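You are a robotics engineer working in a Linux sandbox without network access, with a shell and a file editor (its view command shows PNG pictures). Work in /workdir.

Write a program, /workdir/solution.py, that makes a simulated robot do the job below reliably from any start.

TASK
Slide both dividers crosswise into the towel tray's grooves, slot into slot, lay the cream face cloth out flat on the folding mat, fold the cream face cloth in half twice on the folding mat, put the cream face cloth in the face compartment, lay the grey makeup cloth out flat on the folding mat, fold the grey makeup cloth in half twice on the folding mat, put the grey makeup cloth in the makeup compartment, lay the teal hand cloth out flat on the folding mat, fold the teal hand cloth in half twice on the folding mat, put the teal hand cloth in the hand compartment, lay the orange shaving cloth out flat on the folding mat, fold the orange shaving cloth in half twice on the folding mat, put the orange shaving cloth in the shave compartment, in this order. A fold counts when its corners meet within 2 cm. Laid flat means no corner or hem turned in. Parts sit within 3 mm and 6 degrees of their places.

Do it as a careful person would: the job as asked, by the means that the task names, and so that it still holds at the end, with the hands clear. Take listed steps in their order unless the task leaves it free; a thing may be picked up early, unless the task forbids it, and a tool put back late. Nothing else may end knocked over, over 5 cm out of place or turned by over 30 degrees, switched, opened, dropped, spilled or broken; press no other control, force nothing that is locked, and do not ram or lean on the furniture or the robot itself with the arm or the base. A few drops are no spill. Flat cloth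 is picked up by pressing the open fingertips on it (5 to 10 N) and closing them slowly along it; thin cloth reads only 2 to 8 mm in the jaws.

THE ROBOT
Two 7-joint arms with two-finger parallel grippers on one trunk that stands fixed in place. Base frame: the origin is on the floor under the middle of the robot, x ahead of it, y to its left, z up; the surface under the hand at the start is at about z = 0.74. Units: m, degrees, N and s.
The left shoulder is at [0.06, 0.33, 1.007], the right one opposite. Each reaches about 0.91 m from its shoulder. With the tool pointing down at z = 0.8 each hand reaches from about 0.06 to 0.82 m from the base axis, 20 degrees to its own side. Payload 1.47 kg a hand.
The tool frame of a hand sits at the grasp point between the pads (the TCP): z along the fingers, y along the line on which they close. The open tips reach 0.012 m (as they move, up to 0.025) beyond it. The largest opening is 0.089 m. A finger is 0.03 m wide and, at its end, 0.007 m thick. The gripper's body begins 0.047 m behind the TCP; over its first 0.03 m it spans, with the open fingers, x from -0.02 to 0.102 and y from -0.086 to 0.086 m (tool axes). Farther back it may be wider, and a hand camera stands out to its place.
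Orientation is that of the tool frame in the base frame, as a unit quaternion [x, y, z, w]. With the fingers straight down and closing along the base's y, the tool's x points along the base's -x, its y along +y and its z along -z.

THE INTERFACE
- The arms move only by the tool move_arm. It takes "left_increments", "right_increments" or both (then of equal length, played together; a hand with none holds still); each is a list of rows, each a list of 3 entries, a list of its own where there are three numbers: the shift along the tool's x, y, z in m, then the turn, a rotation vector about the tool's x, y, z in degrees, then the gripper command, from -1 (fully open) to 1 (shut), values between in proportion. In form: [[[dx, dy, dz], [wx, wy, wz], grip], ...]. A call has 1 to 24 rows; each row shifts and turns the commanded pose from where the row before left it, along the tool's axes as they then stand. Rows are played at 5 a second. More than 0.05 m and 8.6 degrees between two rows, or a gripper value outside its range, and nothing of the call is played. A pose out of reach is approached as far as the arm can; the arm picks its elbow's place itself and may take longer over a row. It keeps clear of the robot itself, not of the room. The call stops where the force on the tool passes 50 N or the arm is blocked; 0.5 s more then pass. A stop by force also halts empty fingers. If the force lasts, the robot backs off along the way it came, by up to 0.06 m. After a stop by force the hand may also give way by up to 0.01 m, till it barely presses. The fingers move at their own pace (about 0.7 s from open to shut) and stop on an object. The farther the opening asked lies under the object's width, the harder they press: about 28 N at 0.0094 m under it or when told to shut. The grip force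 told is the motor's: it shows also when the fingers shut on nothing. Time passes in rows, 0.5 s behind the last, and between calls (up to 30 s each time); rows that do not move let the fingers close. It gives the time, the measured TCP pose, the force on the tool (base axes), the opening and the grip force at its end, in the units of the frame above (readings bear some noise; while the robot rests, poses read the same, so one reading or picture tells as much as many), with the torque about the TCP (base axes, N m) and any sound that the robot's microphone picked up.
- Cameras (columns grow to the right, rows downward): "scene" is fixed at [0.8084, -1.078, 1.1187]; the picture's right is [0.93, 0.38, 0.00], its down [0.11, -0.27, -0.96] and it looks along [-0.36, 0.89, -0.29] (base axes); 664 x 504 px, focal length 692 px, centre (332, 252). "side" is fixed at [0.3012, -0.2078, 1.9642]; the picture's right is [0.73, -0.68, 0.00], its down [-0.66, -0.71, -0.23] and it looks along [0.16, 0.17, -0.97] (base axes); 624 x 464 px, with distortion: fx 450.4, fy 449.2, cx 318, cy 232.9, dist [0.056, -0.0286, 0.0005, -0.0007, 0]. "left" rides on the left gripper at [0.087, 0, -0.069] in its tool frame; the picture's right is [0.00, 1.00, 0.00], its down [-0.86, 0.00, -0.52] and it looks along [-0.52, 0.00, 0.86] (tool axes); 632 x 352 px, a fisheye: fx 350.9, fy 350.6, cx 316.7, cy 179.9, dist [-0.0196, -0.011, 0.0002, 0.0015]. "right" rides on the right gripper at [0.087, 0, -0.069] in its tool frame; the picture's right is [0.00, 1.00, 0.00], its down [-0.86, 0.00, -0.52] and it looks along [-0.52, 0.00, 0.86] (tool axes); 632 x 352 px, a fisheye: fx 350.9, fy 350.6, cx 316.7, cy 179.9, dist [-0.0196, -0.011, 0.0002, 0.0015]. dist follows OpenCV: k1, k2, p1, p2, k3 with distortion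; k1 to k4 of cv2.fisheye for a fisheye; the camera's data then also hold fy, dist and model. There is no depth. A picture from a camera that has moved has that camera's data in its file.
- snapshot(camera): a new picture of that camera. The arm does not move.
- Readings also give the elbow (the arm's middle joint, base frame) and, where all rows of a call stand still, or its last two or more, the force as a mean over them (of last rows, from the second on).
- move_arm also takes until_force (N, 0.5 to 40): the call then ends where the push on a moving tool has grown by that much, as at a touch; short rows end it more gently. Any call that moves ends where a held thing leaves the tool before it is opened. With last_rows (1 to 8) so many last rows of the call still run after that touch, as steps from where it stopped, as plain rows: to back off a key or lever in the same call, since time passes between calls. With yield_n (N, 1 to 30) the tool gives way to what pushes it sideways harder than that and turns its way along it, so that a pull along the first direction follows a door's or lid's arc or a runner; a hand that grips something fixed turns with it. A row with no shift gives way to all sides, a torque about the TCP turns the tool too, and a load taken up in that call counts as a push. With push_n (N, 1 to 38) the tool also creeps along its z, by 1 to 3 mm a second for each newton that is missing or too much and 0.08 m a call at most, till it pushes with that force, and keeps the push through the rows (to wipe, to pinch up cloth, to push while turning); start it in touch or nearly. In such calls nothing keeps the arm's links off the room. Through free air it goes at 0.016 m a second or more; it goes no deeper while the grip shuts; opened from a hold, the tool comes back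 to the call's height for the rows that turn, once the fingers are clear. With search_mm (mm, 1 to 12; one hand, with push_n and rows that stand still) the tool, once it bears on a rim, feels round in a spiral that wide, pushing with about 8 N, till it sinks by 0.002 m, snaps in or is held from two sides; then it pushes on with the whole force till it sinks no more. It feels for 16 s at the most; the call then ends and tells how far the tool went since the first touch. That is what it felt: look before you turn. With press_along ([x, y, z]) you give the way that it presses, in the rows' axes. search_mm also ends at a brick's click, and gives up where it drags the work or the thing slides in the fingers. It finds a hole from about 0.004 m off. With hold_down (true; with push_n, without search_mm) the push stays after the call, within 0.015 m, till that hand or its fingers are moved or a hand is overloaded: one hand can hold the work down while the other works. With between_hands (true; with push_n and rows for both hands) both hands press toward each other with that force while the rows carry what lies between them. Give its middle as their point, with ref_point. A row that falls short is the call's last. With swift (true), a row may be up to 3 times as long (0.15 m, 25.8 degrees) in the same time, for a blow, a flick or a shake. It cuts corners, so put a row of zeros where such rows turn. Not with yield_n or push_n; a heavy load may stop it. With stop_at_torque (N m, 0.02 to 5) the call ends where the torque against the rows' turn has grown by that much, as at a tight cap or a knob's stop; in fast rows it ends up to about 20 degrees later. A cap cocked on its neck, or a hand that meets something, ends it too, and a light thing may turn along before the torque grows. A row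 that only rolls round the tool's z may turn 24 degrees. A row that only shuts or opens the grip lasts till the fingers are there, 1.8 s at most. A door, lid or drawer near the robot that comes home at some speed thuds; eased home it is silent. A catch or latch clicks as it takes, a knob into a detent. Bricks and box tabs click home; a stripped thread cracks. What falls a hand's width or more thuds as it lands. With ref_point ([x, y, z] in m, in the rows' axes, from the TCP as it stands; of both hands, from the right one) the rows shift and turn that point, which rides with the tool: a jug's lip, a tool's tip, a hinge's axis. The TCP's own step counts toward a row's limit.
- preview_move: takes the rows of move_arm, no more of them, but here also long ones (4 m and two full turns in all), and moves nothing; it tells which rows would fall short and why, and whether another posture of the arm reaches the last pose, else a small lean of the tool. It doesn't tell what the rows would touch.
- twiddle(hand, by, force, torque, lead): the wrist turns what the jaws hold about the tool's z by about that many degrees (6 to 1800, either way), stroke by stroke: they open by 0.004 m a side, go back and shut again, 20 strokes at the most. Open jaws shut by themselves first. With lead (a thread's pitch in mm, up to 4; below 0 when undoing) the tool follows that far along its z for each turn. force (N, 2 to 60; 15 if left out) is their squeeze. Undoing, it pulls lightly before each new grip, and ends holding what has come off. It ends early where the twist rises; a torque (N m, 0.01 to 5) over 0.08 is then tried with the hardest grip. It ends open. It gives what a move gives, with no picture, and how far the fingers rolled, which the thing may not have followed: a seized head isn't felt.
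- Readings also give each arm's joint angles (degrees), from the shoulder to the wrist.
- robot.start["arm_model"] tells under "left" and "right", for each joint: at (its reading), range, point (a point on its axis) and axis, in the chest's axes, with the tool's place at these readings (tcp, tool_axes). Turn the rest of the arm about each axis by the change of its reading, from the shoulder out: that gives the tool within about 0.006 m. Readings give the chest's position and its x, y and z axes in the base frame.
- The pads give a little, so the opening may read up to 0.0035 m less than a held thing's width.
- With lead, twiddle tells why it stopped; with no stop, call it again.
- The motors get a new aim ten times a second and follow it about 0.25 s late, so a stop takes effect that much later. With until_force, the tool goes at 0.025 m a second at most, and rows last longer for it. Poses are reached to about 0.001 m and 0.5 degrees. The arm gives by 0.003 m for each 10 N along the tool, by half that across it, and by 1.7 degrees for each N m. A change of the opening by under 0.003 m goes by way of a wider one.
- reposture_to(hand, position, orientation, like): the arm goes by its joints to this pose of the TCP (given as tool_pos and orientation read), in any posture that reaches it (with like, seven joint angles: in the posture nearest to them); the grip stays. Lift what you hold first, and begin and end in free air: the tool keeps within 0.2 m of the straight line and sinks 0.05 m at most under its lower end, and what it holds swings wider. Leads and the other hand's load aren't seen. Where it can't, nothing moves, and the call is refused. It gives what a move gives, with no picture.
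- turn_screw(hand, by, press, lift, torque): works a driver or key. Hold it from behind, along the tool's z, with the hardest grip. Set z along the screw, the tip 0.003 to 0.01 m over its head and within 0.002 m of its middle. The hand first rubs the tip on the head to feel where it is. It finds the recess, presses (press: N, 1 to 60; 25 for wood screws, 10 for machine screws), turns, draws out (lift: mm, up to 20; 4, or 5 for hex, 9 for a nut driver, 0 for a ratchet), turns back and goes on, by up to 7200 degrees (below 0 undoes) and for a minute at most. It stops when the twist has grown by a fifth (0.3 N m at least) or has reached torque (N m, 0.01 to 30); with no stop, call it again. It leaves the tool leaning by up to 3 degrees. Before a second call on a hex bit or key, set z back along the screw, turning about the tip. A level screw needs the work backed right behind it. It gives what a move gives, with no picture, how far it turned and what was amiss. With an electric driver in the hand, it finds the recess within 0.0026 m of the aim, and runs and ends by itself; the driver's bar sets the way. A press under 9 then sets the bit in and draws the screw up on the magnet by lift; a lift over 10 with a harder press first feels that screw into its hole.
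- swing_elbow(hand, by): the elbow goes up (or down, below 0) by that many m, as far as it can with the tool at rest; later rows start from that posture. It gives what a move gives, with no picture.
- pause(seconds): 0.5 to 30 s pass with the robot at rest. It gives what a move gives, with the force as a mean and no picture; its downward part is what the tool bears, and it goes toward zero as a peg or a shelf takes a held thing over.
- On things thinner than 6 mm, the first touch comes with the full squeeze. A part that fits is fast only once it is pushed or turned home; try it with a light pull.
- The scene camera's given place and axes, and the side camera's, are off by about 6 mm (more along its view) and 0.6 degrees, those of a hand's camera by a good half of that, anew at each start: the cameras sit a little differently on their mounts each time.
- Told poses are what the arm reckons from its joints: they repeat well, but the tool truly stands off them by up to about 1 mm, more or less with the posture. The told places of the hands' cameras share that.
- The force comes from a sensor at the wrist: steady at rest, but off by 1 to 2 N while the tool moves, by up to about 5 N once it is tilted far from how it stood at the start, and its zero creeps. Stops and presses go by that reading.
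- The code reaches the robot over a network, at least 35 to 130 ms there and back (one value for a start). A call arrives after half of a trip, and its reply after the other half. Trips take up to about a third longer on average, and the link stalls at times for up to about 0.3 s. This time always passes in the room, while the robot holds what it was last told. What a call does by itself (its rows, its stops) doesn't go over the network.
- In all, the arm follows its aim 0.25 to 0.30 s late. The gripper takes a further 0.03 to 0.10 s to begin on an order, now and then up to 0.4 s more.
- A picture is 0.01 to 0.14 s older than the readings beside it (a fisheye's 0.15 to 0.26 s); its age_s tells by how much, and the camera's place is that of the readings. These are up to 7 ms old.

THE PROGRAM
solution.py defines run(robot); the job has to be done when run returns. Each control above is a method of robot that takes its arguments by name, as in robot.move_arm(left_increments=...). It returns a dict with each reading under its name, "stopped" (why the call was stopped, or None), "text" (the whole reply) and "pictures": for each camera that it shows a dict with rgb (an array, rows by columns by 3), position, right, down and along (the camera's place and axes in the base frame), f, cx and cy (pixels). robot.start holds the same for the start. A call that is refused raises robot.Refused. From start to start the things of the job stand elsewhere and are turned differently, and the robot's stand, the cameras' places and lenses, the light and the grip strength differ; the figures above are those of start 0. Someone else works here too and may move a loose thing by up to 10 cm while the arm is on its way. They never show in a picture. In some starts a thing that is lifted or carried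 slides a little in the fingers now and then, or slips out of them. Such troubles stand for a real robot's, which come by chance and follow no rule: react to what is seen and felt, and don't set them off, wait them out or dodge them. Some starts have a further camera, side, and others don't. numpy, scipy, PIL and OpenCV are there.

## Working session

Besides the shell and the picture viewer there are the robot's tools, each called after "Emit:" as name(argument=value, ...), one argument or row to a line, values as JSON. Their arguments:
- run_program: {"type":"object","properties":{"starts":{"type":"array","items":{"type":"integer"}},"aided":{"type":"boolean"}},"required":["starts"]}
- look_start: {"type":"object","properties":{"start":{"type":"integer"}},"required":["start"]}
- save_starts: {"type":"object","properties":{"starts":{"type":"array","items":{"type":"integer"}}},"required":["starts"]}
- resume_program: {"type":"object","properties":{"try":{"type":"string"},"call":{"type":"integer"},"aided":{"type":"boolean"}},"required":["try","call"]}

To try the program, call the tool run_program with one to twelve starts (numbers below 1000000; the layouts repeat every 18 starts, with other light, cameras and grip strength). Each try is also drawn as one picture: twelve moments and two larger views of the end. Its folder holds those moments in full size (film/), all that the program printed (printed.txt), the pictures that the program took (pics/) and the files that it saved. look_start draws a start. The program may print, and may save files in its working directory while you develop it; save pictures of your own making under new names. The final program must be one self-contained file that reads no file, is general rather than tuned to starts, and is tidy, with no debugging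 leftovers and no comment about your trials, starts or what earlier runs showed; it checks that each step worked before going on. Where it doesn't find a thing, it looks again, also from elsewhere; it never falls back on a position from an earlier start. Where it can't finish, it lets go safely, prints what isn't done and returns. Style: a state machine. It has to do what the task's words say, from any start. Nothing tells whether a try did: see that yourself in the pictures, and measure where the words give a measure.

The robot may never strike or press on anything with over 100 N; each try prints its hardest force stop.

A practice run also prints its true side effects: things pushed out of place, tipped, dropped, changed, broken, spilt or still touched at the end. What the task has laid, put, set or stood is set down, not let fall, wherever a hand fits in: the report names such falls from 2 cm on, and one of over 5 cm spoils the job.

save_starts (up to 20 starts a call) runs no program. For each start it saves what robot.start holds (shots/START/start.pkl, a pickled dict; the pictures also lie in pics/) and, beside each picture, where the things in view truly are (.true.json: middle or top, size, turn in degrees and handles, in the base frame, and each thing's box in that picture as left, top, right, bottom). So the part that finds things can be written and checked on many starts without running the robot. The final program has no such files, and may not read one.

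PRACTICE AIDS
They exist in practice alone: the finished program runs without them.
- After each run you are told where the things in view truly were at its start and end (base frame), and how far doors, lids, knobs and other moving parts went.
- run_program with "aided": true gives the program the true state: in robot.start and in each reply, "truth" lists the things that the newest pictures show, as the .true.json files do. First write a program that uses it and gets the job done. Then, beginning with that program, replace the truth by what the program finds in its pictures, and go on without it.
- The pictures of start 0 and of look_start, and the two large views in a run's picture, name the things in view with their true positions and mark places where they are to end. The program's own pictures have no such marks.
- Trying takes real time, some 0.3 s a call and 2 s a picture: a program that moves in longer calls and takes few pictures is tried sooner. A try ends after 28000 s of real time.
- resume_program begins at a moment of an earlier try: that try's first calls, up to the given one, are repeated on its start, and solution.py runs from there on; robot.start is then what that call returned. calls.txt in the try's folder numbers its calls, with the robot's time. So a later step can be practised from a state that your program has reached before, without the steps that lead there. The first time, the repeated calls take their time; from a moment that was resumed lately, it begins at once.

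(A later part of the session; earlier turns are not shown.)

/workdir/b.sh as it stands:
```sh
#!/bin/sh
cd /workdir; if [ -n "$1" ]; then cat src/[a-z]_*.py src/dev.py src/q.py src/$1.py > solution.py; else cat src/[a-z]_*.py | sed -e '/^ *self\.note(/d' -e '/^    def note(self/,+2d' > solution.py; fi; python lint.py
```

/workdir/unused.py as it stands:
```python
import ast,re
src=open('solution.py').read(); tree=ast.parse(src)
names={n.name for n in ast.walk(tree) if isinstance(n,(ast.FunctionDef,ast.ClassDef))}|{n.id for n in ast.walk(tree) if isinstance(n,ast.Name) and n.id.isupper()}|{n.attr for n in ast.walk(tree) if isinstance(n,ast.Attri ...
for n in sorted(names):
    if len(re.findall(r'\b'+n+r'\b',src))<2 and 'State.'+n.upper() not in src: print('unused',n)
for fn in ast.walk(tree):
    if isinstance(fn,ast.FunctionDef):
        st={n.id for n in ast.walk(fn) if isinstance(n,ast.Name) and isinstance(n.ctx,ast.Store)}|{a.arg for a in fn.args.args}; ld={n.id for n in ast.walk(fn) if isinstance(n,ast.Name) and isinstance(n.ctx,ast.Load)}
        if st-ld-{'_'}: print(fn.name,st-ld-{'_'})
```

Emit:
run_program(
  starts=[3224,3227,3229,3230],
  aided=true,
)

```text
start 3224: the program ran to its end; ended at 234 s after 126 calls; force stops 0; side effects: none; picture: runs/059_start3224/film.png
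truly, at the start (base frame, m): short tray divider middle [0.695, -0.37, 0.766], turned -90.0 degrees; long tray divider middle [0.735, -0.37, 0.766], turned -90.0 degrees; cream face cloth middle [0.392, 0.36, 0.76], its own corners [[0.319, 0.306, 0.743], [0.413, 0.287, 0.744], [0.477, 0.304, 0.743], [0.361, 0.485, 0.749]], 37% lying open; folding mat top [0.415, 0.05, 0.743], turned -90.0 degrees; face compartment top [0.389, -0.255, 0.745], turned -90.0 degrees; grey makeup cloth middle [0.704, 0.432, 0.759], its own corners [[0.776, 0.376, 0.743], [0.737, 0.461, 0.743], [0.7, 0.536, 0.745], [0.609, 0.341, 0.749]], 38% lying open; makeup compartment top [0.389, -0.426, 0.745], turned -90.0 degrees; teal hand cloth middle [0.688, 0.158, 0.76], its own corners [[0.692, 0.243, 0.765], [0.751, 0.165, 0.743], [0.553, 0.125, 0.748], [0.762, 0.065, 0.746]], 38% lying open; hand compartment top [0.57, -0.255, 0.745], turned -90.0 degrees; orange shaving cloth middle [0.646, -0.061, 0.759], its own corners [[0.585, 0.019, 0.743], [0.601, -0.076, 0.743], [0.6, -0.151, 0.745], [0.772, -0.018, 0.749]], 39% lying open; shave compartment top [0.57, -0.426, 0.745], turned -90.0 degrees; bamboo towel tray middle [0.48, -0.34, 0.76], turned -90.0 degrees
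truly, at the end (base frame, m): short tray divider middle [0.483, -0.346, 0.767], turned -89.0 degrees; long tray divider middle [0.483, -0.346, 0.767], turned -179.0 degrees; cream face cloth middle [0.392, 0.36, 0.76], its own corners [[0.319, 0.306, 0.743], [0.413, 0.287, 0.744], [0.477, 0.304, 0.743], [0.361, 0.485, 0.749]], 37% lying open; folding mat top [0.415, 0.05, 0.743], turned -90.0 degrees; face compartment top [0.391, -0.262, 0.745], turned -89.0 degrees; grey makeup cloth middle [0.704, 0.432, 0.759], its own corners [[0.776, 0.376, 0.743], [0.737, 0.461, 0.743], [0.7, 0.536, 0.745], [0.609, 0.341, 0.749]], 38% lying open; makeup compartment top [0.392, -0.433, 0.745], turned -89.0 degrees; teal hand cloth middle [0.688, 0.158, 0.76], its own corners [[0.692, 0.243, 0.765], [0.751, 0.165, 0.743], [0.553, 0.125, 0.748], [0.762, 0.065, 0.746]], 38% lying open; hand compartment top [0.572, -0.26, 0.745], turned -89.0 degrees; orange shaving cloth middle [0.646, -0.061, 0.759], its own corners [[0.585, 0.019, 0.743], [0.601, -0.076, 0.743], [0.6, -0.151, 0.745], [0.772, -0.018, 0.749]], 39% lying open; shave compartment top [0.573, -0.431, 0.745], turned -89.0 degrees; bamboo towel tray middle [0.482, -0.347, 0.76], turned -89.0 degrees
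wall 208 began 10:08:35

start 3227: the program ran to its end; ended at 193 s after 101 calls; force stops 0; side effects: none; picture: runs/059_start3227/film.png
truly, at the start (base frame, m): short tray divider middle [0.695, -0.37, 0.766], turned -90.0 degrees; long tray divider middle [0.735, -0.37, 0.766], turned -90.0 degrees; cream face cloth middle [0.388, 0.357, 0.761], its own corners [[0.304, 0.298, 0.748], [0.405, 0.318, 0.743], [0.485, 0.331, 0.745], [0.327, 0.467, 0.749]], 35% lying open; folding mat top [0.415, 0.05, 0.743], turned -90.0 degrees; face compartment top [0.389, -0.255, 0.745], turned -90.0 degrees; grey makeup cloth middle [0.701, 0.392, 0.759], its own corners [[0.749, 0.306, 0.744], [0.752, 0.401, 0.743], [0.768, 0.47, 0.744], [0.569, 0.381, 0.748]], 39% lying open; makeup compartment top [0.389, -0.426, 0.745], turned -90.0 degrees; teal hand cloth middle [0.672, 0.163, 0.758], its own corners [[0.676, 0.252, 0.749], [0.727, 0.16, 0.743], [0.54, 0.115, 0.746], [0.752, 0.082, 0.745]], 37% lying open; hand compartment top [0.57, -0.255, 0.745], turned -90.0 degrees; orange shaving cloth middle [0.646, -0.061, 0.759], its own corners [[0.585, 0.019, 0.743], [0.601, -0.076, 0.743], [0.6, -0.151, 0.745], [0.772, -0.018, 0.749]], 39% lying open; shave compartment top [0.57, -0.426, 0.745], turned -90.0 degrees; bamboo towel tray middle [0.48, -0.34, 0.76], turned -90.0 degrees
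truly, at the end (base frame, m): short tray divider middle [0.48, -0.345, 0.767], turned 90.0 degrees; long tray divider middle [0.735, -0.37, 0.766], turned -91.0 degrees; cream face cloth middle [0.388, 0.357, 0.761], its own corners [[0.304, 0.298, 0.748], [0.405, 0.318, 0.743], [0.485, 0.331, 0.745], [0.327, 0.467, 0.749]], 35% lying open; folding mat top [0.415, 0.05, 0.743], turned -90.0 degrees; face compartment top [0.388, -0.26, 0.745], turned -90.0 degrees; grey makeup cloth middle [0.701, 0.392, 0.759], its own corners [[0.749, 0.306, 0.744], [0.752, 0.401, 0.743], [0.768, 0.47, 0.744], [0.569, 0.381, 0.748]], 39% lying open; makeup compartment top [0.389, -0.431, 0.745], turned -90.0 degrees; teal hand cloth middle [0.672, 0.163, 0.758], its own corners [[0.676, 0.252, 0.749], [0.727, 0.16, 0.743], [0.54, 0.115, 0.746], [0.752, 0.082, 0.745]], 37% lying open; hand compartment top [0.569, -0.258, 0.745], turned -90.0 degrees; orange shaving cloth middle [0.646, -0.061, 0.759], its own corners [[0.585, 0.019, 0.743], [0.601, -0.076, 0.743], [0.6, -0.151, 0.745], [0.772, -0.018, 0.749]], 39% lying open; shave compartment top [0.57, -0.429, 0.745], turned -90.0 degrees; bamboo towel tray middle [0.479, -0.345, 0.76], turned -90.0 degrees
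wall 174 began 10:08:35

start 3229: the program ran to its end; ended at 275 s after 139 calls; force stops 0; side effects: none; picture: runs/059_start3229/film.png
truly, at the start (base frame, m): short tray divider middle [0.695, -0.37, 0.766], turned -90.0 degrees; long tray divider middle [0.735, -0.37, 0.766], turned -90.0 degrees; cream face cloth middle [0.386, 0.378, 0.76], its own corners [[0.307, 0.332, 0.743], [0.401, 0.318, 0.744], [0.463, 0.316, 0.743], [0.359, 0.507, 0.749]], 38% lying open; folding mat top [0.415, 0.05, 0.743], turned -90.0 degrees; face compartment top [0.389, -0.255, 0.745], turned -90.0 degrees; grey makeup cloth middle [0.711, 0.396, 0.759], its own corners [[0.75, 0.306, 0.743], [0.752, 0.404, 0.743], [0.771, 0.479, 0.746], [0.582, 0.377, 0.749]], 37% lying open; makeup compartment top [0.389, -0.426, 0.745], turned -90.0 degrees; teal hand cloth middle [0.672, 0.163, 0.758], its own corners [[0.676, 0.252, 0.749], [0.727, 0.16, 0.743], [0.54, 0.115, 0.746], [0.752, 0.082, 0.745]], 37% lying open; hand compartment top [0.57, -0.255, 0.745], turned -90.0 degrees; orange shaving cloth middle [0.646, -0.061, 0.759], its own corners [[0.585, 0.019, 0.743], [0.601, -0.076, 0.743], [0.6, -0.151, 0.745], [0.772, -0.018, 0.749]], 39% lying open; shave compartment top [0.57, -0.426, 0.745], turned -90.0 degrees; bamboo towel tray middle [0.48, -0.34, 0.76], turned -90.0 degrees
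truly, at the end (base frame, m): short tray divider middle [0.479, -0.353, 0.767], turned -90.0 degrees; long tray divider middle [0.735, -0.37, 0.766], turned -90.0 degrees; cream face cloth middle [0.386, 0.378, 0.76], its own corners [[0.307, 0.332, 0.743], [0.401, 0.318, 0.744], [0.463, 0.316, 0.743], [0.359, 0.507, 0.749]], 38% lying open; folding mat top [0.415, 0.05, 0.743], turned -90.0 degrees; face compartment top [0.388, -0.267, 0.745], turned -90.0 degrees; grey makeup cloth middle [0.711, 0.396, 0.759], its own corners [[0.75, 0.306, 0.743], [0.752, 0.404, 0.743], [0.771, 0.479, 0.746], [0.582, 0.377, 0.749]], 37% lying open; makeup compartment top [0.388, -0.438, 0.745], turned -90.0 degrees; teal hand cloth middle [0.672, 0.163, 0.758], its own corners [[0.676, 0.252, 0.749], [0.727, 0.16, 0.743], [0.54, 0.115, 0.746], [0.752, 0.082, 0.745]], 37% lying open; hand compartment top [0.569, -0.267, 0.745], turned -90.0 degrees; orange shaving cloth middle [0.646, -0.061, 0.759], its own corners [[0.585, 0.019, 0.743], [0.601, -0.076, 0.743], [0.6, -0.151, 0.745], [0.772, -0.018, 0.749]], 39% lying open; shave compartment top [0.569, -0.438, 0.745], turned -90.0 degrees; bamboo towel tray middle [0.478, -0.352, 0.76], turned -90.0 degrees
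wall 249 began 10:08:35

start 3230: the program ran to its end; ended at 217 s after 117 calls; force stops 0; side effects: none; picture: runs/059_start3230/film.png
truly, at the start (base frame, m): short tray divider middle [0.745, -0.37, 0.766], turned -90.0 degrees; long tray divider middle [0.785, -0.37, 0.766], turned -90.0 degrees; cream face cloth middle [0.424, 0.329, 0.76], its own corners [[0.344, 0.283, 0.743], [0.433, 0.289, 0.743], [0.507, 0.273, 0.743], [0.39, 0.455, 0.749]], 38% lying open; folding mat top [0.465, 0.05, 0.743], turned -90.0 degrees; face compartment top [0.439, -0.255, 0.745], turned -90.0 degrees; grey makeup cloth middle [0.754, 0.41, 0.76], its own corners [[0.81, 0.337, 0.743], [0.792, 0.43, 0.742], [0.795, 0.499, 0.746], [0.633, 0.362, 0.749]], 37% lying open; makeup compartment top [0.439, -0.426, 0.745], turned -90.0 degrees; teal hand cloth middle [0.738, 0.182, 0.764], its own corners [[0.815, 0.28, 0.745], [0.811, 0.2, 0.743], [0.629, 0.15, 0.743], [0.691, 0.246, 0.743]], 26% lying open; hand compartment top [0.62, -0.255, 0.745], turned -90.0 degrees; orange shaving cloth middle [0.696, -0.061, 0.759], its own corners [[0.635, 0.019, 0.743], [0.651, -0.076, 0.743], [0.65, -0.151, 0.745], [0.822, -0.018, 0.749]], 39% lying open; shave compartment top [0.62, -0.426, 0.745], turned -90.0 degrees
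truly, at the end (base frame, m): short tray divider middle [0.531, -0.346, 0.767], turned -90.0 degrees; long tray divider middle [0.531, -0.345, 0.767], turned -180.0 degrees; cream face cloth middle [0.425, 0.329, 0.76], its own corners [[0.344, 0.283, 0.743], [0.433, 0.289, 0.743], [0.513, 0.276, 0.743], [0.389, 0.455, 0.748]], 39% lying open; folding mat top [0.465, 0.05, 0.743], turned -90.0 degrees; face compartment top [0.439, -0.261, 0.745], turned -90.0 degrees; grey makeup cloth middle [0.754, 0.41, 0.76], its own corners [[0.81, 0.337, 0.743], [0.792, 0.43, 0.742], [0.795, 0.499, 0.746], [0.633, 0.362, 0.749]], 37% lying open; makeup compartment top [0.44, -0.432, 0.745], turned -90.0 degrees; teal hand cloth middle [0.738, 0.182, 0.764], its own corners [[0.815, 0.28, 0.745], [0.811, 0.2, 0.743], [0.629, 0.15, 0.743], [0.691, 0.246, 0.743]], 26% lying open; hand compartment top [0.62, -0.26, 0.745], turned -90.0 degrees; orange shaving cloth middle [0.696, -0.061, 0.759], its own corners [[0.635, 0.019, 0.743], [0.651, -0.076, 0.743], [0.65, -0.151, 0.745], [0.822, -0.018, 0.749]], 39% lying open; shave compartment top [0.621, -0.431, 0.745], turned -90.0 degrees; bamboo towel tray middle [0.53, -0.346, 0.76], turned -90.0 degrees
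wall 199 began 10:08:35
```

```bash
cd /workdir && ./b.sh && python unused.py; cp solution.py final_060.py; grep -n -i -E "self\.note\(|DBG|print\(|open\(|pickle|truth" solution.py; awk 'length>125' solution.py | wc -l; diff final_052.py solution.py | grep -c '^[<>]'
```

```text
built ok 1725 lines
934:            print("Not done:", ", ".join(left) or "the last check", "-", reason)
1720:        print("Not done: " + "; ".join(faults) if faults else "Done: the dividers sit and the four cloths are stowed.")
0
172
```

Emit:
run_program(
  starts=[4032,4033,4034,4035,4036,4037,4038,4039,4040,4041,4042,4043],
)

```text
start 4032: the program ran to its end; ended at 747 s after 349 calls; force stops 0; side effects: none; picture: runs/060_start4032/film.png
truly, at the start (base frame, m): short tray divider middle [0.695, -0.37, 0.766], turned -90.0 degrees; long tray divider middle [0.735, -0.37, 0.766], turned -90.0 degrees; cream face cloth middle [0.365, 0.347, 0.758], its own corners [[0.293, 0.293, 0.743], [0.389, 0.271, 0.744], [0.455, 0.288, 0.743], [0.33, 0.472, 0.748]], 40% lying open; folding mat top [0.415, 0.05, 0.743], turned -90.0 degrees; face compartment top [0.389, -0.255, 0.745], turned -90.0 degrees; grey makeup cloth middle [0.69, 0.414, 0.76], its own corners [[0.758, 0.331, 0.743], [0.731, 0.436, 0.743], [0.71, 0.511, 0.746], [0.582, 0.347, 0.749]], 35% lying open; makeup compartment top [0.389, -0.426, 0.745], turned -90.0 degrees; teal hand cloth middle [0.663, 0.178, 0.758], its own corners [[0.659, 0.261, 0.747], [0.713, 0.177, 0.743], [0.532, 0.115, 0.747], [0.755, 0.107, 0.745]], 39% lying open; hand compartment top [0.57, -0.255, 0.745], turned -90.0 degrees; orange shaving cloth middle [0.646, -0.061, 0.759], its own corners [[0.585,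 0.019, 0.743], [0.601, -0.076, 0.743], [0.6, -0.151, 0.745], [0.772, -0.018, 0.749]], 39% lying open; shave compartment top [0.57, -0.426, 0.745], turned -90.0 degrees; bamboo towel tray middle [0.48, -0.34, 0.76], turned -90.0 degrees
truly, at the end (base frame, m): short tray divider middle [0.484, -0.348, 0.767], turned -90.0 degrees; long tray divider middle [0.484, -0.348, 0.767], turned 0.0 degrees; cream face cloth middle [0.389, -0.267, 0.759], its own corners [[0.337, -0.21, 0.766], [0.336, -0.199, 0.761], [0.334, -0.197, 0.752], [0.329, -0.207, 0.748]], 27% lying open; folding mat top [0.415, 0.05, 0.743], turned -90.0 degrees; face compartment top [0.392, -0.263, 0.745], turned -90.0 degrees; grey makeup cloth middle [0.39, -0.436, 0.758], its own corners [[0.327, -0.375, 0.76], [0.321, -0.378, 0.754], [0.323, -0.383, 0.748], [0.33, -0.386, 0.765]], 27% lying open; makeup compartment top [0.394, -0.434, 0.745], turned -90.0 degrees; teal hand cloth middle [0.569, -0.267, 0.757], its own corners [[0.509, -0.204, 0.748], [0.513, -0.209, 0.767], [0.512, -0.201, 0.76], [0.514, -0.195, 0.755]], 27% lying open; hand compartment top [0.573, -0.262, 0.745], turned -90.0 degrees; orange shaving cloth middle [0.571, -0.437, 0.758], its own corners [[0.51, -0.38, 0.748], [0.502, -0.376, 0.754], [0.502, -0.382, 0.759], [0.505, -0.391, 0.767]], 26% lying open; shave compartment top [0.575, -0.433, 0.745], turned -90.0 degrees; bamboo towel tray middle [0.484, -0.348, 0.76], turned -90.0 degrees
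Done: the dividers sit and the four cloths are stowed.

start 4033: the program ran to its end; ended at 862 s after 400 calls; force stops 0; side effects: none; picture: runs/060_start4033/film.png
truly, at the start (base frame, m): short tray divider middle [0.645, -0.32, 0.766], turned -90.0 degrees; long tray divider middle [0.685, -0.32, 0.766], turned -90.0 degrees; cream face cloth middle [0.315, 0.419, 0.76], its own corners [[0.241, 0.363, 0.743], [0.326, 0.382, 0.743], [0.4, 0.372, 0.75], [0.267, 0.539, 0.749]], 37% lying open; folding mat top [0.365, 0.1, 0.743], turned -90.0 degrees; face compartment top [0.339, -0.205, 0.745], turned -90.0 degrees; grey makeup cloth middle [0.6, 0.478, 0.76], its own corners [[0.653, 0.403, 0.743], [0.637, 0.492, 0.743], [0.637, 0.569, 0.744], [0.485, 0.431, 0.748]], 37% lying open; makeup compartment top [0.339, -0.376, 0.745], turned -90.0 degrees; teal hand cloth middle [0.65, 0.234, 0.757], its own corners [[0.654, 0.325, 0.743], [0.709, 0.24, 0.743], [0.524, 0.165, 0.744], [0.746, 0.165, 0.744]], 38% lying open; hand compartment top [0.52, -0.205, 0.745], turned -90.0 degrees; orange shaving cloth middle [0.621, -0.004, 0.759], its own corners [[0.566, 0.079, 0.743], [0.588, -0.021, 0.742], [0.585, -0.096, 0.746], [0.741, 0.049, 0.747]], 37% lying open; shave compartment top [0.52, -0.376, 0.745], turned -90.0 degrees; bamboo towel tray middle [0.43, -0.29, 0.76], turned -90.0 degrees
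truly, at the end (base frame, m): short tray divider middle [0.437, -0.295, 0.767], turned -89.0 degrees; long tray divider middle [0.436, -0.295, 0.767], turned 1.0 degrees; cream face cloth middle [0.343, -0.21, 0.759], its own corners [[0.289, -0.154, 0.767], [0.29, -0.138, 0.758], [0.285, -0.145, 0.751], [0.281, -0.152, 0.748]], 27% lying open; folding mat top [0.365, 0.1, 0.743], turned -90.0 degrees; face compartment top [0.345, -0.21, 0.745], turned -89.0 degrees; grey makeup cloth middle [0.347, -0.382, 0.758], its own corners [[0.292, -0.317, 0.753], [0.292, -0.312, 0.758], [0.295, -0.321, 0.768], [0.289, -0.323, 0.748]], 27% lying open; makeup compartment top [0.346, -0.381, 0.745], turned -89.0 degrees; teal hand cloth middle [0.524, -0.21, 0.758], its own corners [[0.464, -0.157, 0.767], [0.468, -0.149, 0.748], [0.47, -0.142, 0.752], [0.465, -0.143, 0.758]], 26% lying open; hand compartment top [0.526, -0.209, 0.745], turned -89.0 degrees; orange shaving cloth middle [0.528, -0.381, 0.758], its own corners [[0.468, -0.327, 0.767], [0.471, -0.319, 0.748], [0.469, -0.314, 0.754], [0.467, -0.32, 0.759]], 25% lying open; shave compartment top [0.527, -0.38, 0.745], turned -89.0 degrees; bamboo towel tray middle [0.436, -0.295, 0.76], turned -89.0 degrees
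Done: the dividers sit and the four cloths are stowed.

start 4034: the program ran to its end; ended at 717 s after 347 calls; force stops 0; side effects: none; picture: runs/060_start4034/film.png
truly, at the start (base frame, m): short tray divider middle [0.695, -0.37, 0.766], turned -90.0 degrees; long tray divider middle [0.735, -0.37, 0.766], turned -90.0 degrees; cream face cloth middle [0.392, 0.36, 0.76], its own corners [[0.319, 0.306, 0.743], [0.413, 0.287, 0.744], [0.477, 0.304, 0.743], [0.361, 0.485, 0.749]], 37% lying open; folding mat top [0.415, 0.05, 0.743], turned -90.0 degrees; face compartment top [0.389, -0.255, 0.745], turned -90.0 degrees; grey makeup cloth middle [0.704, 0.432, 0.759], its own corners [[0.776, 0.376, 0.743], [0.737, 0.461, 0.743], [0.7, 0.536, 0.745], [0.609, 0.341, 0.749]], 38% lying open; makeup compartment top [0.389, -0.426, 0.745], turned -90.0 degrees; teal hand cloth middle [0.688, 0.158, 0.76], its own corners [[0.692, 0.243, 0.765], [0.751, 0.165, 0.743], [0.553, 0.125, 0.748], [0.762, 0.065, 0.746]], 38% lying open; hand compartment top [0.57, -0.255, 0.745], turned -90.0 degrees; orange shaving cloth middle [0.646, -0.061, 0.759], its own corners [[0.585, 0.019, 0.743], [0.601, -0.076, 0.743], [0.6, -0.151, 0.745], [0.772, -0.018, 0.749]], 39% lying open; shave compartment top [0.57, -0.426, 0.745], turned -90.0 degrees; bamboo towel tray middle [0.48, -0.34, 0.76], turned -90.0 degrees
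truly, at the end (base frame, m): short tray divider middle [0.482, -0.345, 0.767], turned -90.0 degrees; long tray divider middle [0.482, -0.344, 0.767], turned 0.0 degrees; cream face cloth middle [0.386, -0.26, 0.759], its own corners [[0.333, -0.203, 0.765], [0.328, -0.191, 0.76], [0.331, -0.192, 0.754], [0.334, -0.198, 0.748]], 26% lying open; folding mat top [0.415, 0.05, 0.743], turned -90.0 degrees; face compartment top [0.39, -0.26, 0.745], turned -90.0 degrees; grey makeup cloth middle [0.388, -0.432, 0.759], its own corners [[0.336, -0.374, 0.765], [0.335, -0.359, 0.76], [0.328, -0.367, 0.753], [0.328, -0.372, 0.748]], 27% lying open; makeup compartment top [0.391, -0.431, 0.745], turned -90.0 degrees; teal hand cloth middle [0.569, -0.265, 0.758], its own corners [[0.505, -0.2, 0.754], [0.508, -0.2, 0.76], [0.512, -0.212, 0.766], [0.509, -0.207, 0.748]], 26% lying open; hand compartment top [0.571, -0.259, 0.745], turned -90.0 degrees; orange shaving cloth middle [0.565, -0.432, 0.759], its own corners [[0.509, -0.381, 0.765], [0.505, -0.368, 0.759], [0.503, -0.367, 0.753], [0.511, -0.369, 0.748]], 26% lying open; shave compartment top [0.572, -0.43, 0.745], turned -90.0 degrees; bamboo towel tray middle [0.481, -0.345, 0.76], turned -90.0 degrees
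Done: the dividers sit and the four cloths are stowed.

start 4035: the program ran to its end; ended at 1053 s after 486 calls; force stops 0; side effects: none; picture: runs/060_start4035/film.png
truly, at the start (base frame, m): short tray divider middle [0.645, -0.42, 0.766], turned -90.0 degrees; long tray divider middle [0.685, -0.42, 0.766], turned -90.0 degrees; cream face cloth middle [0.333, 0.323, 0.76], its own corners [[0.261, 0.267, 0.743], [0.354, 0.254, 0.744], [0.418, 0.27, 0.743], [0.292, 0.444, 0.748]], 37% lying open; folding mat top [0.365, 0.0, 0.743], turned -90.0 degrees; face compartment top [0.339, -0.305, 0.745], turned -90.0 degrees; grey makeup cloth middle [0.664, 0.337, 0.76], its own corners [[0.716, 0.264, 0.743], [0.734, 0.365, 0.744], [0.717, 0.422, 0.743], [0.546, 0.297, 0.748]], 36% lying open; makeup compartment top [0.339, -0.476, 0.745], turned -90.0 degrees; teal hand cloth middle [0.641, 0.128, 0.759], its own corners [[0.639, 0.209, 0.75], [0.695, 0.124, 0.743], [0.509, 0.09, 0.747], [0.723, 0.044, 0.746]], 37% lying open; hand compartment top [0.52, -0.305, 0.745], turned -90.0 degrees; orange shaving cloth middle [0.596, -0.111, 0.759], its own corners [[0.535, -0.031, 0.743], [0.551, -0.126, 0.743], [0.55, -0.201, 0.745], [0.722, -0.068, 0.749]], 39% lying open; shave compartment top [0.52, -0.476, 0.745], turned -90.0 degrees; bamboo towel tray middle [0.43, -0.39, 0.76], turned -90.0 degrees
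truly, at the end (base frame, m): short tray divider middle [0.433, -0.396, 0.767], turned -90.0 degrees; long tray divider middle [0.433, -0.396, 0.767], turned 0.0 degrees; cream face cloth middle [0.35, -0.319, 0.758], its own corners [[0.301, -0.247, 0.754], [0.289, -0.251, 0.756], [0.294, -0.257, 0.767], [0.3, -0.256, 0.748]], 26% lying open; folding mat top [0.365, 0.0, 0.743], turned -90.0 degrees; face compartment top [0.341, -0.311, 0.745], turned -90.0 degrees; grey makeup cloth middle [0.341, -0.487, 0.758], its own corners [[0.283, -0.434, 0.765], [0.281, -0.42, 0.761], [0.279, -0.426, 0.753], [0.277, -0.429, 0.748]], 26% lying open; makeup compartment top [0.343, -0.482, 0.745], turned -90.0 degrees; teal hand cloth middle [0.52, -0.311, 0.758], its own corners [[0.463, -0.26, 0.767], [0.459, -0.249, 0.76], [0.46, -0.246, 0.753], [0.456, -0.253, 0.748]], 26% lying open; hand compartment top [0.522, -0.31, 0.745], turned -90.0 degrees; orange shaving cloth middle [0.523, -0.481, 0.757], its own corners [[0.454, -0.429, 0.748], [0.46, -0.42, 0.754], [0.458, -0.422, 0.76], [0.458, -0.434, 0.769]], 27% lying open; shave compartment top [0.524, -0.481, 0.745], turned -90.0 degrees; bamboo towel tray middle [0.432, -0.396, 0.76], turned -90.0 degrees
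Done: the dividers sit and the four cloths are stowed.

start 4036: the program ran to its end; ended at 1506 s after 700 calls; force stops 0; side effects: none; picture: runs/060_start4036/film.png
truly, at the start (base frame, m): short tray divider middle [0.645, -0.42, 0.766], turned -90.0 degrees; long tray divider middle [0.685, -0.42, 0.766], turned -90.0 degrees; cream face cloth middle [0.323, 0.295, 0.76], its own corners [[0.255, 0.229, 0.743], [0.34, 0.251, 0.743], [0.408, 0.245, 0.746], [0.283, 0.416, 0.748]], 37% lying open; folding mat top [0.365, 0.0, 0.743], turned -90.0 degrees; face compartment top [0.339, -0.305, 0.745], turned -90.0 degrees; grey makeup cloth middle [0.625, 0.327, 0.76], its own corners [[0.678, 0.252, 0.743], [0.662, 0.342, 0.743], [0.661, 0.418, 0.743], [0.51, 0.281, 0.748]], 36% lying open; makeup compartment top [0.339, -0.476, 0.745], turned -90.0 degrees; teal hand cloth middle [0.622, 0.113, 0.758], its own corners [[0.626, 0.202, 0.749], [0.677, 0.11, 0.743], [0.49, 0.065, 0.746], [0.702, 0.032, 0.745]], 37% lying open; hand compartment top [0.52, -0.305, 0.745], turned -90.0 degrees; orange shaving cloth middle [0.596, -0.111, 0.759], its own corners [[0.535, -0.031, 0.743], [0.551, -0.126, 0.743], [0.55, -0.201, 0.745], [0.722, -0.068, 0.749]], 39% lying open; shave compartment top [0.52, -0.476, 0.745], turned -90.0 degrees; bamboo towel tray middle [0.43, -0.39, 0.76], turned -90.0 degrees
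truly, at the end (base frame, m): short tray divider middle [0.431, -0.398, 0.767], turned -90.0 degrees; long tray divider middle [0.431, -0.398, 0.767], turned 0.0 degrees; cream face cloth middle [0.338, -0.315, 0.758], its own corners [[0.281, -0.246, 0.753], [0.281, -0.254, 0.748], [0.283, -0.257, 0.766], [0.284, -0.244, 0.761]], 26% lying open; folding mat top [0.365, 0.0, 0.743], turned -90.0 degrees; face compartment top [0.341, -0.312, 0.745], turned -90.0 degrees; grey makeup cloth middle [0.337, -0.484, 0.758], its own corners [[0.28, -0.417, 0.759], [0.281, -0.429, 0.769], [0.277, -0.423, 0.748], [0.282, -0.415, 0.754]], 27% lying open; makeup compartment top [0.34, -0.483, 0.745], turned -90.0 degrees; teal hand cloth middle [0.517, -0.316, 0.759], its own corners [[0.467, -0.257, 0.769], [0.461, -0.251, 0.758], [0.466, -0.245, 0.752], [0.457, -0.256, 0.75]], 27% lying open; hand compartment top [0.522, -0.313, 0.745], turned -90.0 degrees; orange shaving cloth middle [0.517, -0.485, 0.758], its own corners [[0.464, -0.425, 0.765], [0.464, -0.415, 0.759], [0.461, -0.419, 0.753], [0.46, -0.423, 0.748]], 26% lying open; shave compartment top [0.521, -0.484, 0.745], turned -90.0 degrees; bamboo towel tray middle [0.431, -0.398, 0.76], turned -90.0 degrees
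Done: the dividers sit and the four cloths are stowed.

start 4037: the program ran to its end; ended at 2244 s after 1015 calls; force stops 0; side effects: none; picture: runs/060_start4037/film.png
truly, at the start (base frame, m): short tray divider middle [0.695, -0.37, 0.766], turned -90.0 degrees; long tray divider middle [0.735, -0.37, 0.766], turned -90.0 degrees; cream face cloth middle [0.388, 0.357, 0.761], its own corners [[0.304, 0.298, 0.748], [0.405, 0.318, 0.743], [0.485, 0.331, 0.745], [0.327, 0.467, 0.749]], 35% lying open; folding mat top [0.415, 0.05, 0.743], turned -90.0 degrees; face compartment top [0.389, -0.255, 0.745], turned -90.0 degrees; grey makeup cloth middle [0.701, 0.392, 0.759], its own corners [[0.749, 0.306, 0.744], [0.752, 0.401, 0.743], [0.768, 0.47, 0.744], [0.569, 0.381, 0.748]], 39% lying open; makeup compartment top [0.389, -0.426, 0.745], turned -90.0 degrees; teal hand cloth middle [0.672, 0.163, 0.758], its own corners [[0.676, 0.252, 0.749], [0.727, 0.16, 0.743], [0.54, 0.115, 0.746], [0.752, 0.082, 0.745]], 37% lying open; hand compartment top [0.57, -0.255, 0.745], turned -90.0 degrees; orange shaving cloth middle [0.646, -0.061, 0.759], its own corners [[0.585, 0.019, 0.743], [0.601, -0.076, 0.743], [0.6, -0.151, 0.745], [0.772, -0.018, 0.749]], 39% lying open; shave compartment top [0.57, -0.426, 0.745], turned -90.0 degrees; bamboo towel tray middle [0.48, -0.34, 0.76], turned -90.0 degrees
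truly, at the end (base frame, m): short tray divider middle [0.482, -0.349, 0.767], turned -90.0 degrees; long tray divider middle [0.482, -0.349, 0.767], turned 0.0 degrees; cream face cloth middle [0.388, -0.268, 0.759], its own corners [[0.336, -0.213, 0.769], [0.334, -0.203, 0.761], [0.329, -0.204, 0.752], [0.326, -0.208, 0.748]], 27% lying open; folding mat top [0.415, 0.05, 0.743], turned -90.0 degrees; face compartment top [0.391, -0.264, 0.745], turned -90.0 degrees; grey makeup cloth middle [0.39, -0.44, 0.759], its own corners [[0.326, -0.377, 0.752], [0.332, -0.379, 0.765], [0.334, -0.386, 0.774], [0.324, -0.384, 0.748]], 26% lying open; makeup compartment top [0.392, -0.435, 0.745], turned -90.0 degrees; teal hand cloth middle [0.564, -0.264, 0.758], its own corners [[0.511, -0.199, 0.748], [0.513, -0.189, 0.753], [0.515, -0.192, 0.76], [0.517, -0.201, 0.766]], 27% lying open; hand compartment top [0.572, -0.264, 0.745], turned -90.0 degrees; orange shaving cloth middle [0.566, -0.44, 0.757], its own corners [[0.493, -0.391, 0.748], [0.504, -0.393, 0.765], [0.504, -0.379, 0.76], [0.498, -0.38, 0.753]], 27% lying open; shave compartment top [0.573, -0.435, 0.745], turned -90.0 degrees; bamboo towel tray middle [0.482, -0.35, 0.76], turned -90.0 degrees
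Done: the dividers sit and the four cloths are stowed.

start 4038: the program ran to its end; ended at 1288 s after 642 calls; force stops 0; side effects: none; picture: runs/060_start4038/film.png
truly, at the start (base frame, m): short tray divider middle [0.695, -0.37, 0.766], turned -90.0 degrees; long tray divider middle [0.735, -0.37, 0.766], turned -90.0 degrees; cream face cloth middle [0.379, 0.375, 0.76], its own corners [[0.305, 0.316, 0.743], [0.398, 0.337, 0.742], [0.469, 0.337, 0.747], [0.328, 0.493, 0.747]], 37% lying open; folding mat top [0.415, 0.05, 0.743], turned -90.0 degrees; face compartment top [0.389, -0.255, 0.745], turned -90.0 degrees; grey makeup cloth middle [0.667, 0.405, 0.758], its own corners [[0.722, 0.332, 0.743], [0.743, 0.43, 0.744], [0.726, 0.495, 0.743], [0.543, 0.369, 0.748]], 40% lying open; makeup compartment top [0.389, -0.426, 0.745], turned -90.0 degrees; teal hand cloth middle [0.699, 0.193, 0.763], its own corners [[0.702, 0.278, 0.745], [0.76, 0.186, 0.747], [0.577, 0.157, 0.743], [0.696, 0.222, 0.784]], 25% lying open; hand compartment top [0.57, -0.255, 0.745], turned -90.0 degrees; orange shaving cloth middle [0.68, -0.044, 0.759], its own corners [[0.616, 0.023, 0.745], [0.635, -0.066, 0.743], [0.637, -0.133, 0.744], [0.798, 0.009, 0.747]], 36% lying open; shave compartment top [0.57, -0.426, 0.745], turned -90.0 degrees; bamboo towel tray middle [0.48, -0.34, 0.76], turned -90.0 degrees
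truly, at the end (base frame, m): short tray divider middle [0.484, -0.352, 0.767], turned -91.0 degrees; long tray divider middle [0.484, -0.352, 0.767], turned -1.0 degrees; cream face cloth middle [0.393, -0.27, 0.759], its own corners [[0.342, -0.215, 0.77], [0.342, -0.201, 0.761], [0.336, -0.205, 0.752], [0.333, -0.209, 0.748]], 26% lying open; folding mat top [0.415, 0.05, 0.743], turned -90.0 degrees; face compartment top [0.394, -0.266, 0.745], turned -91.0 degrees; grey makeup cloth middle [0.387, -0.439, 0.759], its own corners [[0.336, -0.381, 0.765], [0.335, -0.367, 0.759], [0.33, -0.371, 0.753], [0.332, -0.376, 0.748]], 26% lying open; makeup compartment top [0.392, -0.437, 0.745], turned -91.0 degrees; teal hand cloth middle [0.572, -0.271, 0.758], its own corners [[0.514, -0.206, 0.761], [0.516, -0.199, 0.753], [0.513, -0.212, 0.748], [0.517, -0.212, 0.766]], 26% lying open; hand compartment top [0.575, -0.268, 0.745], turned -91.0 degrees; orange shaving cloth middle [0.568, -0.442, 0.758], its own corners [[0.507, -0.384, 0.748], [0.512, -0.386, 0.766], [0.508, -0.382, 0.76], [0.505, -0.376, 0.753]], 26% lying open; shave compartment top [0.573, -0.439, 0.745], turned -91.0 degrees; bamboo towel tray middle [0.484, -0.352, 0.76], turned -91.0 degrees
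Done: the dividers sit and the four cloths are stowed.

start 4039: the program ran to its end; ended at 952 s after 429 calls; force stops 0; side effects: none; picture: runs/060_start4039/film.png
truly, at the start (base frame, m): short tray divider middle [0.695, -0.37, 0.766], turned -90.0 degrees; long tray divider middle [0.735, -0.37, 0.766], turned -90.0 degrees; cream face cloth middle [0.386, 0.378, 0.76], its own corners [[0.307, 0.332, 0.743], [0.401, 0.318, 0.744], [0.463, 0.316, 0.743], [0.359, 0.507, 0.749]], 38% lying open; folding mat top [0.415, 0.05, 0.743], turned -90.0 degrees; face compartment top [0.389, -0.255, 0.745], turned -90.0 degrees; grey makeup cloth middle [0.711, 0.396, 0.759], its own corners [[0.75, 0.306, 0.743], [0.752, 0.404, 0.743], [0.771, 0.479, 0.746], [0.582, 0.377, 0.749]], 37% lying open; makeup compartment top [0.389, -0.426, 0.745], turned -90.0 degrees; teal hand cloth middle [0.672, 0.163, 0.758], its own corners [[0.676, 0.252, 0.749], [0.727, 0.16, 0.743], [0.54, 0.115, 0.746], [0.752, 0.082, 0.745]], 37% lying open; hand compartment top [0.57, -0.255, 0.745], turned -90.0 degrees; orange shaving cloth middle [0.646, -0.061, 0.759], its own corners [[0.585, 0.019, 0.743], [0.601, -0.076, 0.743], [0.6, -0.151, 0.745], [0.772, -0.018, 0.749]], 39% lying open; shave compartment top [0.57, -0.426, 0.745], turned -90.0 degrees; bamboo towel tray middle [0.48, -0.34, 0.76], turned -90.0 degrees
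truly, at the end (base frame, m): short tray divider middle [0.48, -0.345, 0.767], turned -90.0 degrees; long tray divider middle [0.48, -0.345, 0.767], turned 0.0 degrees; cream face cloth middle [0.386, -0.263, 0.759], its own corners [[0.333, -0.207, 0.766], [0.332, -0.191, 0.759], [0.329, -0.193, 0.753], [0.329, -0.201, 0.748]], 27% lying open; folding mat top [0.415, 0.05, 0.743], turned -90.0 degrees; face compartment top [0.389, -0.259, 0.745], turned -90.0 degrees; grey makeup cloth middle [0.382, -0.433, 0.758], its own corners [[0.325, -0.365, 0.753], [0.324, -0.364, 0.759], [0.325, -0.378, 0.767], [0.329, -0.37, 0.748]], 26% lying open; makeup compartment top [0.389, -0.43, 0.745], turned -90.0 degrees; teal hand cloth middle [0.563, -0.262, 0.759], its own corners [[0.502, -0.199, 0.753], [0.507, -0.196, 0.759], [0.512, -0.206, 0.777], [0.498, -0.203, 0.75]], 26% lying open; hand compartment top [0.57, -0.26, 0.745], turned -90.0 degrees; orange shaving cloth middle [0.567, -0.433, 0.758], its own corners [[0.509, -0.368, 0.76], [0.507, -0.364, 0.753], [0.508, -0.372, 0.748], [0.512, -0.376, 0.766]], 26% lying open; shave compartment top [0.57, -0.431, 0.745], turned -90.0 degrees; bamboo towel tray middle [0.479, -0.345, 0.76], turned -90.0 degrees
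Done: the dividers sit and the four cloths are stowed.

start 4040: the program ran to its end; ended at 1494 s after 695 calls; force stops 0; side effects: none; picture: runs/060_start4040/film.png
truly, at the start (base frame, m): short tray divider middle [0.745, -0.37, 0.766], turned -90.0 degrees; long tray divider middle [0.785, -0.37, 0.766], turned -90.0 degrees; cream face cloth middle [0.424, 0.329, 0.76], its own corners [[0.344, 0.283, 0.743], [0.433, 0.289, 0.743], [0.507, 0.273, 0.743], [0.39, 0.455, 0.749]], 38% lying open; folding mat top [0.465, 0.05, 0.743], turned -90.0 degrees; face compartment top [0.439, -0.255, 0.745], turned -90.0 degrees; grey makeup cloth middle [0.754, 0.41, 0.76], its own corners [[0.81, 0.337, 0.743], [0.792, 0.43, 0.742], [0.795, 0.499, 0.746], [0.633, 0.362, 0.749]], 37% lying open; makeup compartment top [0.439, -0.426, 0.745], turned -90.0 degrees; teal hand cloth middle [0.738, 0.182, 0.764], its own corners [[0.815, 0.28, 0.745], [0.811, 0.2, 0.743], [0.629, 0.15, 0.743], [0.691, 0.246, 0.743]], 26% lying open; hand compartment top [0.62, -0.255, 0.745], turned -90.0 degrees; orange shaving cloth middle [0.696, -0.061, 0.759], its own corners [[0.635, 0.019, 0.743], [0.651, -0.076, 0.743], [0.65, -0.151, 0.745], [0.822, -0.018, 0.749]], 39% lying open; shave compartment top [0.62, -0.426, 0.745], turned -90.0 degrees; bamboo towel tray middle [0.53, -0.34, 0.76], turned -90.0 degrees
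truly, at the end (base frame, m): short tray divider middle [0.531, -0.347, 0.767], turned -90.0 degrees; long tray divider middle [0.53, -0.347, 0.767], turned 0.0 degrees; cream face cloth middle [0.437, -0.264, 0.759], its own corners [[0.382, -0.21, 0.766], [0.379, -0.197, 0.759], [0.375, -0.197, 0.753], [0.376, -0.206, 0.748]], 26% lying open; folding mat top [0.465, 0.05, 0.743], turned -90.0 degrees; face compartment top [0.44, -0.262, 0.745], turned -90.0 degrees; grey makeup cloth middle [0.435, -0.436, 0.759], its own corners [[0.377, -0.369, 0.759], [0.378, -0.381, 0.767], [0.374, -0.377, 0.748], [0.375, -0.369, 0.754]], 26% lying open; makeup compartment top [0.439, -0.433, 0.745], turned -90.0 degrees; teal hand cloth middle [0.618, -0.265, 0.759], its own corners [[0.556, -0.204, 0.753], [0.556, -0.202, 0.759], [0.559, -0.214, 0.773], [0.557, -0.208, 0.748]], 26% lying open; hand compartment top [0.621, -0.262, 0.745], turned -90.0 degrees; orange shaving cloth middle [0.617, -0.436, 0.758], its own corners [[0.562, -0.384, 0.765], [0.56, -0.37, 0.76], [0.552, -0.372, 0.753], [0.551, -0.379, 0.748]], 26% lying open; shave compartment top [0.62, -0.433, 0.745], turned -90.0 degrees; bamboo towel tray middle [0.53, -0.348, 0.76], turned -90.0 degrees
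Done: the dividers sit and the four cloths are stowed.

start 4041: the program ran to its end; ended at 1150 s after 525 calls; force stops 0; side effects: none; picture: runs/060_start4041/film.png
truly, at the start (base frame, m): short tray divider middle [0.695, -0.27, 0.766], turned -90.0 degrees; long tray divider middle [0.735, -0.27, 0.766], turned -90.0 degrees; cream face cloth middle [0.369, 0.462, 0.76], its own corners [[0.299, 0.405, 0.743], [0.392, 0.389, 0.744], [0.458, 0.413, 0.743], [0.321, 0.581, 0.747]], 37% lying open; folding mat top [0.415, 0.15, 0.743], turned -90.0 degrees; face compartment top [0.389, -0.155, 0.745], turned -90.0 degrees; grey makeup cloth middle [0.67, 0.499, 0.76], its own corners [[0.735, 0.417, 0.743], [0.708, 0.519, 0.743], [0.696, 0.594, 0.745], [0.547, 0.455, 0.749]], 35% lying open; makeup compartment top [0.389, -0.326, 0.745], turned -90.0 degrees; teal hand cloth middle [0.693, 0.275, 0.767], its own corners [[0.703, 0.355, 0.744], [0.749, 0.265, 0.743], [0.568, 0.242, 0.744], [0.679, 0.318, 0.791]], 24% lying open; hand compartment top [0.57, -0.155, 0.745], turned -90.0 degrees; orange shaving cloth middle [0.646, 0.039, 0.759], its own corners [[0.585, 0.119, 0.743], [0.601, 0.024, 0.743], [0.6, -0.051, 0.745], [0.772, 0.082, 0.749]], 39% lying open; shave compartment top [0.57, -0.326, 0.745], turned -90.0 degrees; bamboo towel tray middle [0.48, -0.24, 0.76], turned -90.0 degrees
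truly, at the end (base frame, m): short tray divider middle [0.479, -0.245, 0.767], turned -90.0 degrees; long tray divider middle [0.479, -0.245, 0.767], turned 0.0 degrees; cream face cloth middle [0.381, -0.159, 0.759], its own corners [[0.33, -0.101, 0.765], [0.328, -0.087, 0.761], [0.329, -0.088, 0.754], [0.332, -0.094, 0.748]], 26% lying open; folding mat top [0.415, 0.15, 0.743], turned -90.0 degrees; face compartment top [0.388, -0.16, 0.745], turned -90.0 degrees; grey makeup cloth middle [0.393, -0.331, 0.759], its own corners [[0.338, -0.26, 0.752], [0.332, -0.266, 0.757], [0.338, -0.268, 0.771], [0.343, -0.273, 0.748]], 26% lying open; makeup compartment top [0.388, -0.331, 0.745], turned -90.0 degrees; teal hand cloth middle [0.563, -0.163, 0.759], its own corners [[0.504, -0.113, 0.77], [0.503, -0.104, 0.748], [0.494, -0.103, 0.751], [0.498, -0.108, 0.758]], 26% lying open; hand compartment top [0.569, -0.16, 0.745], turned -90.0 degrees; orange shaving cloth middle [0.578, -0.332, 0.758], its own corners [[0.524, -0.271, 0.768], [0.519, -0.261, 0.759], [0.524, -0.26, 0.75], [0.525, -0.272, 0.748]], 26% lying open; shave compartment top [0.569, -0.331, 0.745], turned -90.0 degrees; bamboo towel tray middle [0.479, -0.246, 0.76], turned -90.0 degrees
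Done: the dividers sit and the four cloths are stowed.

start 4042: the program ran to its end; ended at 1506 s after 690 calls; force stops 0; side effects: none; picture: runs/060_start4042/film.png
truly, at the start (base frame, m): short tray divider middle [0.695, -0.47, 0.766], turned -90.0 degrees; long tray divider middle [0.735, -0.47, 0.766], turned -90.0 degrees; cream face cloth middle [0.39, 0.271, 0.76], its own corners [[0.324, 0.208, 0.745], [0.406, 0.234, 0.743], [0.486, 0.24, 0.744], [0.332, 0.389, 0.75]], 36% lying open; folding mat top [0.415, -0.05, 0.743], turned -90.0 degrees; face compartment top [0.39, -0.355, 0.745], turned -90.0 degrees; grey makeup cloth middle [0.688, 0.335, 0.759], its own corners [[0.761, 0.271, 0.743], [0.722, 0.358, 0.742], [0.709, 0.426, 0.747], [0.578, 0.26, 0.748]], 36% lying open; makeup compartment top [0.39, -0.526, 0.745], turned -90.0 degrees; teal hand cloth middle [0.686, 0.086, 0.759], its own corners [[0.694, 0.182, 0.758], [0.75, 0.092, 0.743], [0.549, 0.059, 0.747], [0.768, 0.001, 0.746]], 39% lying open; hand compartment top [0.571, -0.355, 0.745], turned -90.0 degrees; orange shaving cloth middle [0.649, -0.137, 0.759], its own corners [[0.595, -0.063, 0.743], [0.577, -0.164, 0.744], [0.587, -0.221, 0.743], [0.771, -0.101, 0.748]], 38% lying open; shave compartment top [0.571, -0.526, 0.745], turned -90.0 degrees; bamboo towel tray middle [0.48, -0.44, 0.76], turned -90.0 degrees
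truly, at the end (base frame, m): short tray divider middle [0.493, -0.459, 0.767], turned -90.0 degrees; long tray divider middle [0.493, -0.459, 0.767], turned 0.0 degrees; cream face cloth middle [0.399, -0.374, 0.757], its own corners [[0.339, -0.305, 0.754], [0.344, -0.308, 0.76], [0.345, -0.317, 0.768], [0.336, -0.315, 0.748]], 26% lying open; folding mat top [0.415, -0.05, 0.743], turned -90.0 degrees; face compartment top [0.402, -0.374, 0.745], turned -90.0 degrees; grey makeup cloth middle [0.395, -0.545, 0.759], its own corners [[0.338, -0.49, 0.764], [0.333, -0.479, 0.757], [0.341, -0.475, 0.753], [0.346, -0.482, 0.748]], 26% lying open; makeup compartment top [0.402, -0.545, 0.745], turned -90.0 degrees; teal hand cloth middle [0.577, -0.376, 0.758], its own corners [[0.521, -0.323, 0.767], [0.515, -0.315, 0.759], [0.515, -0.311, 0.752], [0.513, -0.319, 0.748]], 26% lying open; hand compartment top [0.583, -0.374, 0.745], turned -90.0 degrees; orange shaving cloth middle [0.578, -0.546, 0.758], its own corners [[0.521, -0.488, 0.748], [0.521, -0.477, 0.754], [0.524, -0.479, 0.759], [0.516, -0.493, 0.765]], 27% lying open; shave compartment top [0.583, -0.545, 0.745], turned -90.0 degrees; bamboo towel tray middle [0.493, -0.459, 0.76], turned -90.0 degrees
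Done: the dividers sit and the four cloths are stowed.

start 4043: the program ran to its end; ended at 1852 s after 857 calls; force stops 5, the hardest at 50 N; side effects: none; picture: runs/060_start4043/film.png
truly, at the start (base frame, m): short tray divider middle [0.645, -0.27, 0.766], turned -90.0 degrees; long tray divider middle [0.685, -0.27, 0.766], turned -90.0 degrees; cream face cloth middle [0.336, 0.432, 0.759], its own corners [[0.27, 0.365, 0.743], [0.356, 0.397, 0.742], [0.433, 0.41, 0.745], [0.274, 0.548, 0.75]], 36% lying open; folding mat top [0.365, 0.15, 0.743], turned -90.0 degrees; face compartment top [0.34, -0.155, 0.745], turned -90.0 degrees; grey makeup cloth middle [0.648, 0.498, 0.76], its own corners [[0.701, 0.423, 0.743], [0.687, 0.515, 0.743], [0.69, 0.585, 0.748], [0.531, 0.451, 0.749]], 37% lying open; makeup compartment top [0.34, -0.325, 0.745], turned -90.0 degrees; teal hand cloth middle [0.633, 0.289, 0.762], its own corners [[0.635, 0.364, 0.746], [0.694, 0.279, 0.743], [0.502, 0.245, 0.749], [0.71, 0.31, 0.77]], 25% lying open; hand compartment top [0.521, -0.155, 0.745], turned -90.0 degrees; orange shaving cloth middle [0.596, 0.04, 0.759], its own corners [[0.535, 0.119, 0.743], [0.551, 0.024, 0.743], [0.55, -0.051, 0.745], [0.722, 0.082, 0.749]], 39% lying open; shave compartment top [0.521, -0.325, 0.745], turned -90.0 degrees; bamboo towel tray middle [0.43, -0.24, 0.76], turned -90.0 degrees
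truly, at the end (base frame, m): short tray divider middle [0.439, -0.235, 0.767], turned -98.0 degrees; long tray divider middle [0.439, -0.235, 0.768], turned -8.0 degrees; cream face cloth middle [0.387, 0.105, 0.757], its own corners [[0.355, 0.043, 0.746], [0.387, 0.225, 0.746], [0.407, 0.184, 0.746], [0.372, -0.038, 0.745]], 37% lying open; folding mat top [0.365, 0.15, 0.743], turned -90.0 degrees; face compartment top [0.361, -0.138, 0.745], turned -98.0 degrees; grey makeup cloth middle [0.648, 0.498, 0.76], its own corners [[0.701, 0.423, 0.743], [0.687, 0.515, 0.743], [0.69, 0.585, 0.748], [0.531, 0.451, 0.749]], 37% lying open; makeup compartment top [0.337, -0.307, 0.745], turned -98.0 degrees; teal hand cloth middle [0.633, 0.288, 0.761], its own corners [[0.634, 0.363, 0.747], [0.69, 0.275, 0.743], [0.518, 0.214, 0.743], [0.709, 0.307, 0.762]], 28% lying open; hand compartment top [0.541, -0.163, 0.745], turned -98.0 degrees; orange shaving cloth middle [0.597, 0.038, 0.757], its own corners [[0.536, 0.119, 0.743], [0.547, 0.027, 0.743], [0.549, -0.056, 0.744], [0.725, 0.084, 0.749]], 41% lying open; shave compartment top [0.517, -0.333, 0.745], turned -98.0 degrees; bamboo towel tray middle [0.439, -0.235, 0.76], turned -98.0 degrees
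Not done: the cream cloth, the grey cloth, the teal cloth, the orange cloth - no success at the step open_up
```

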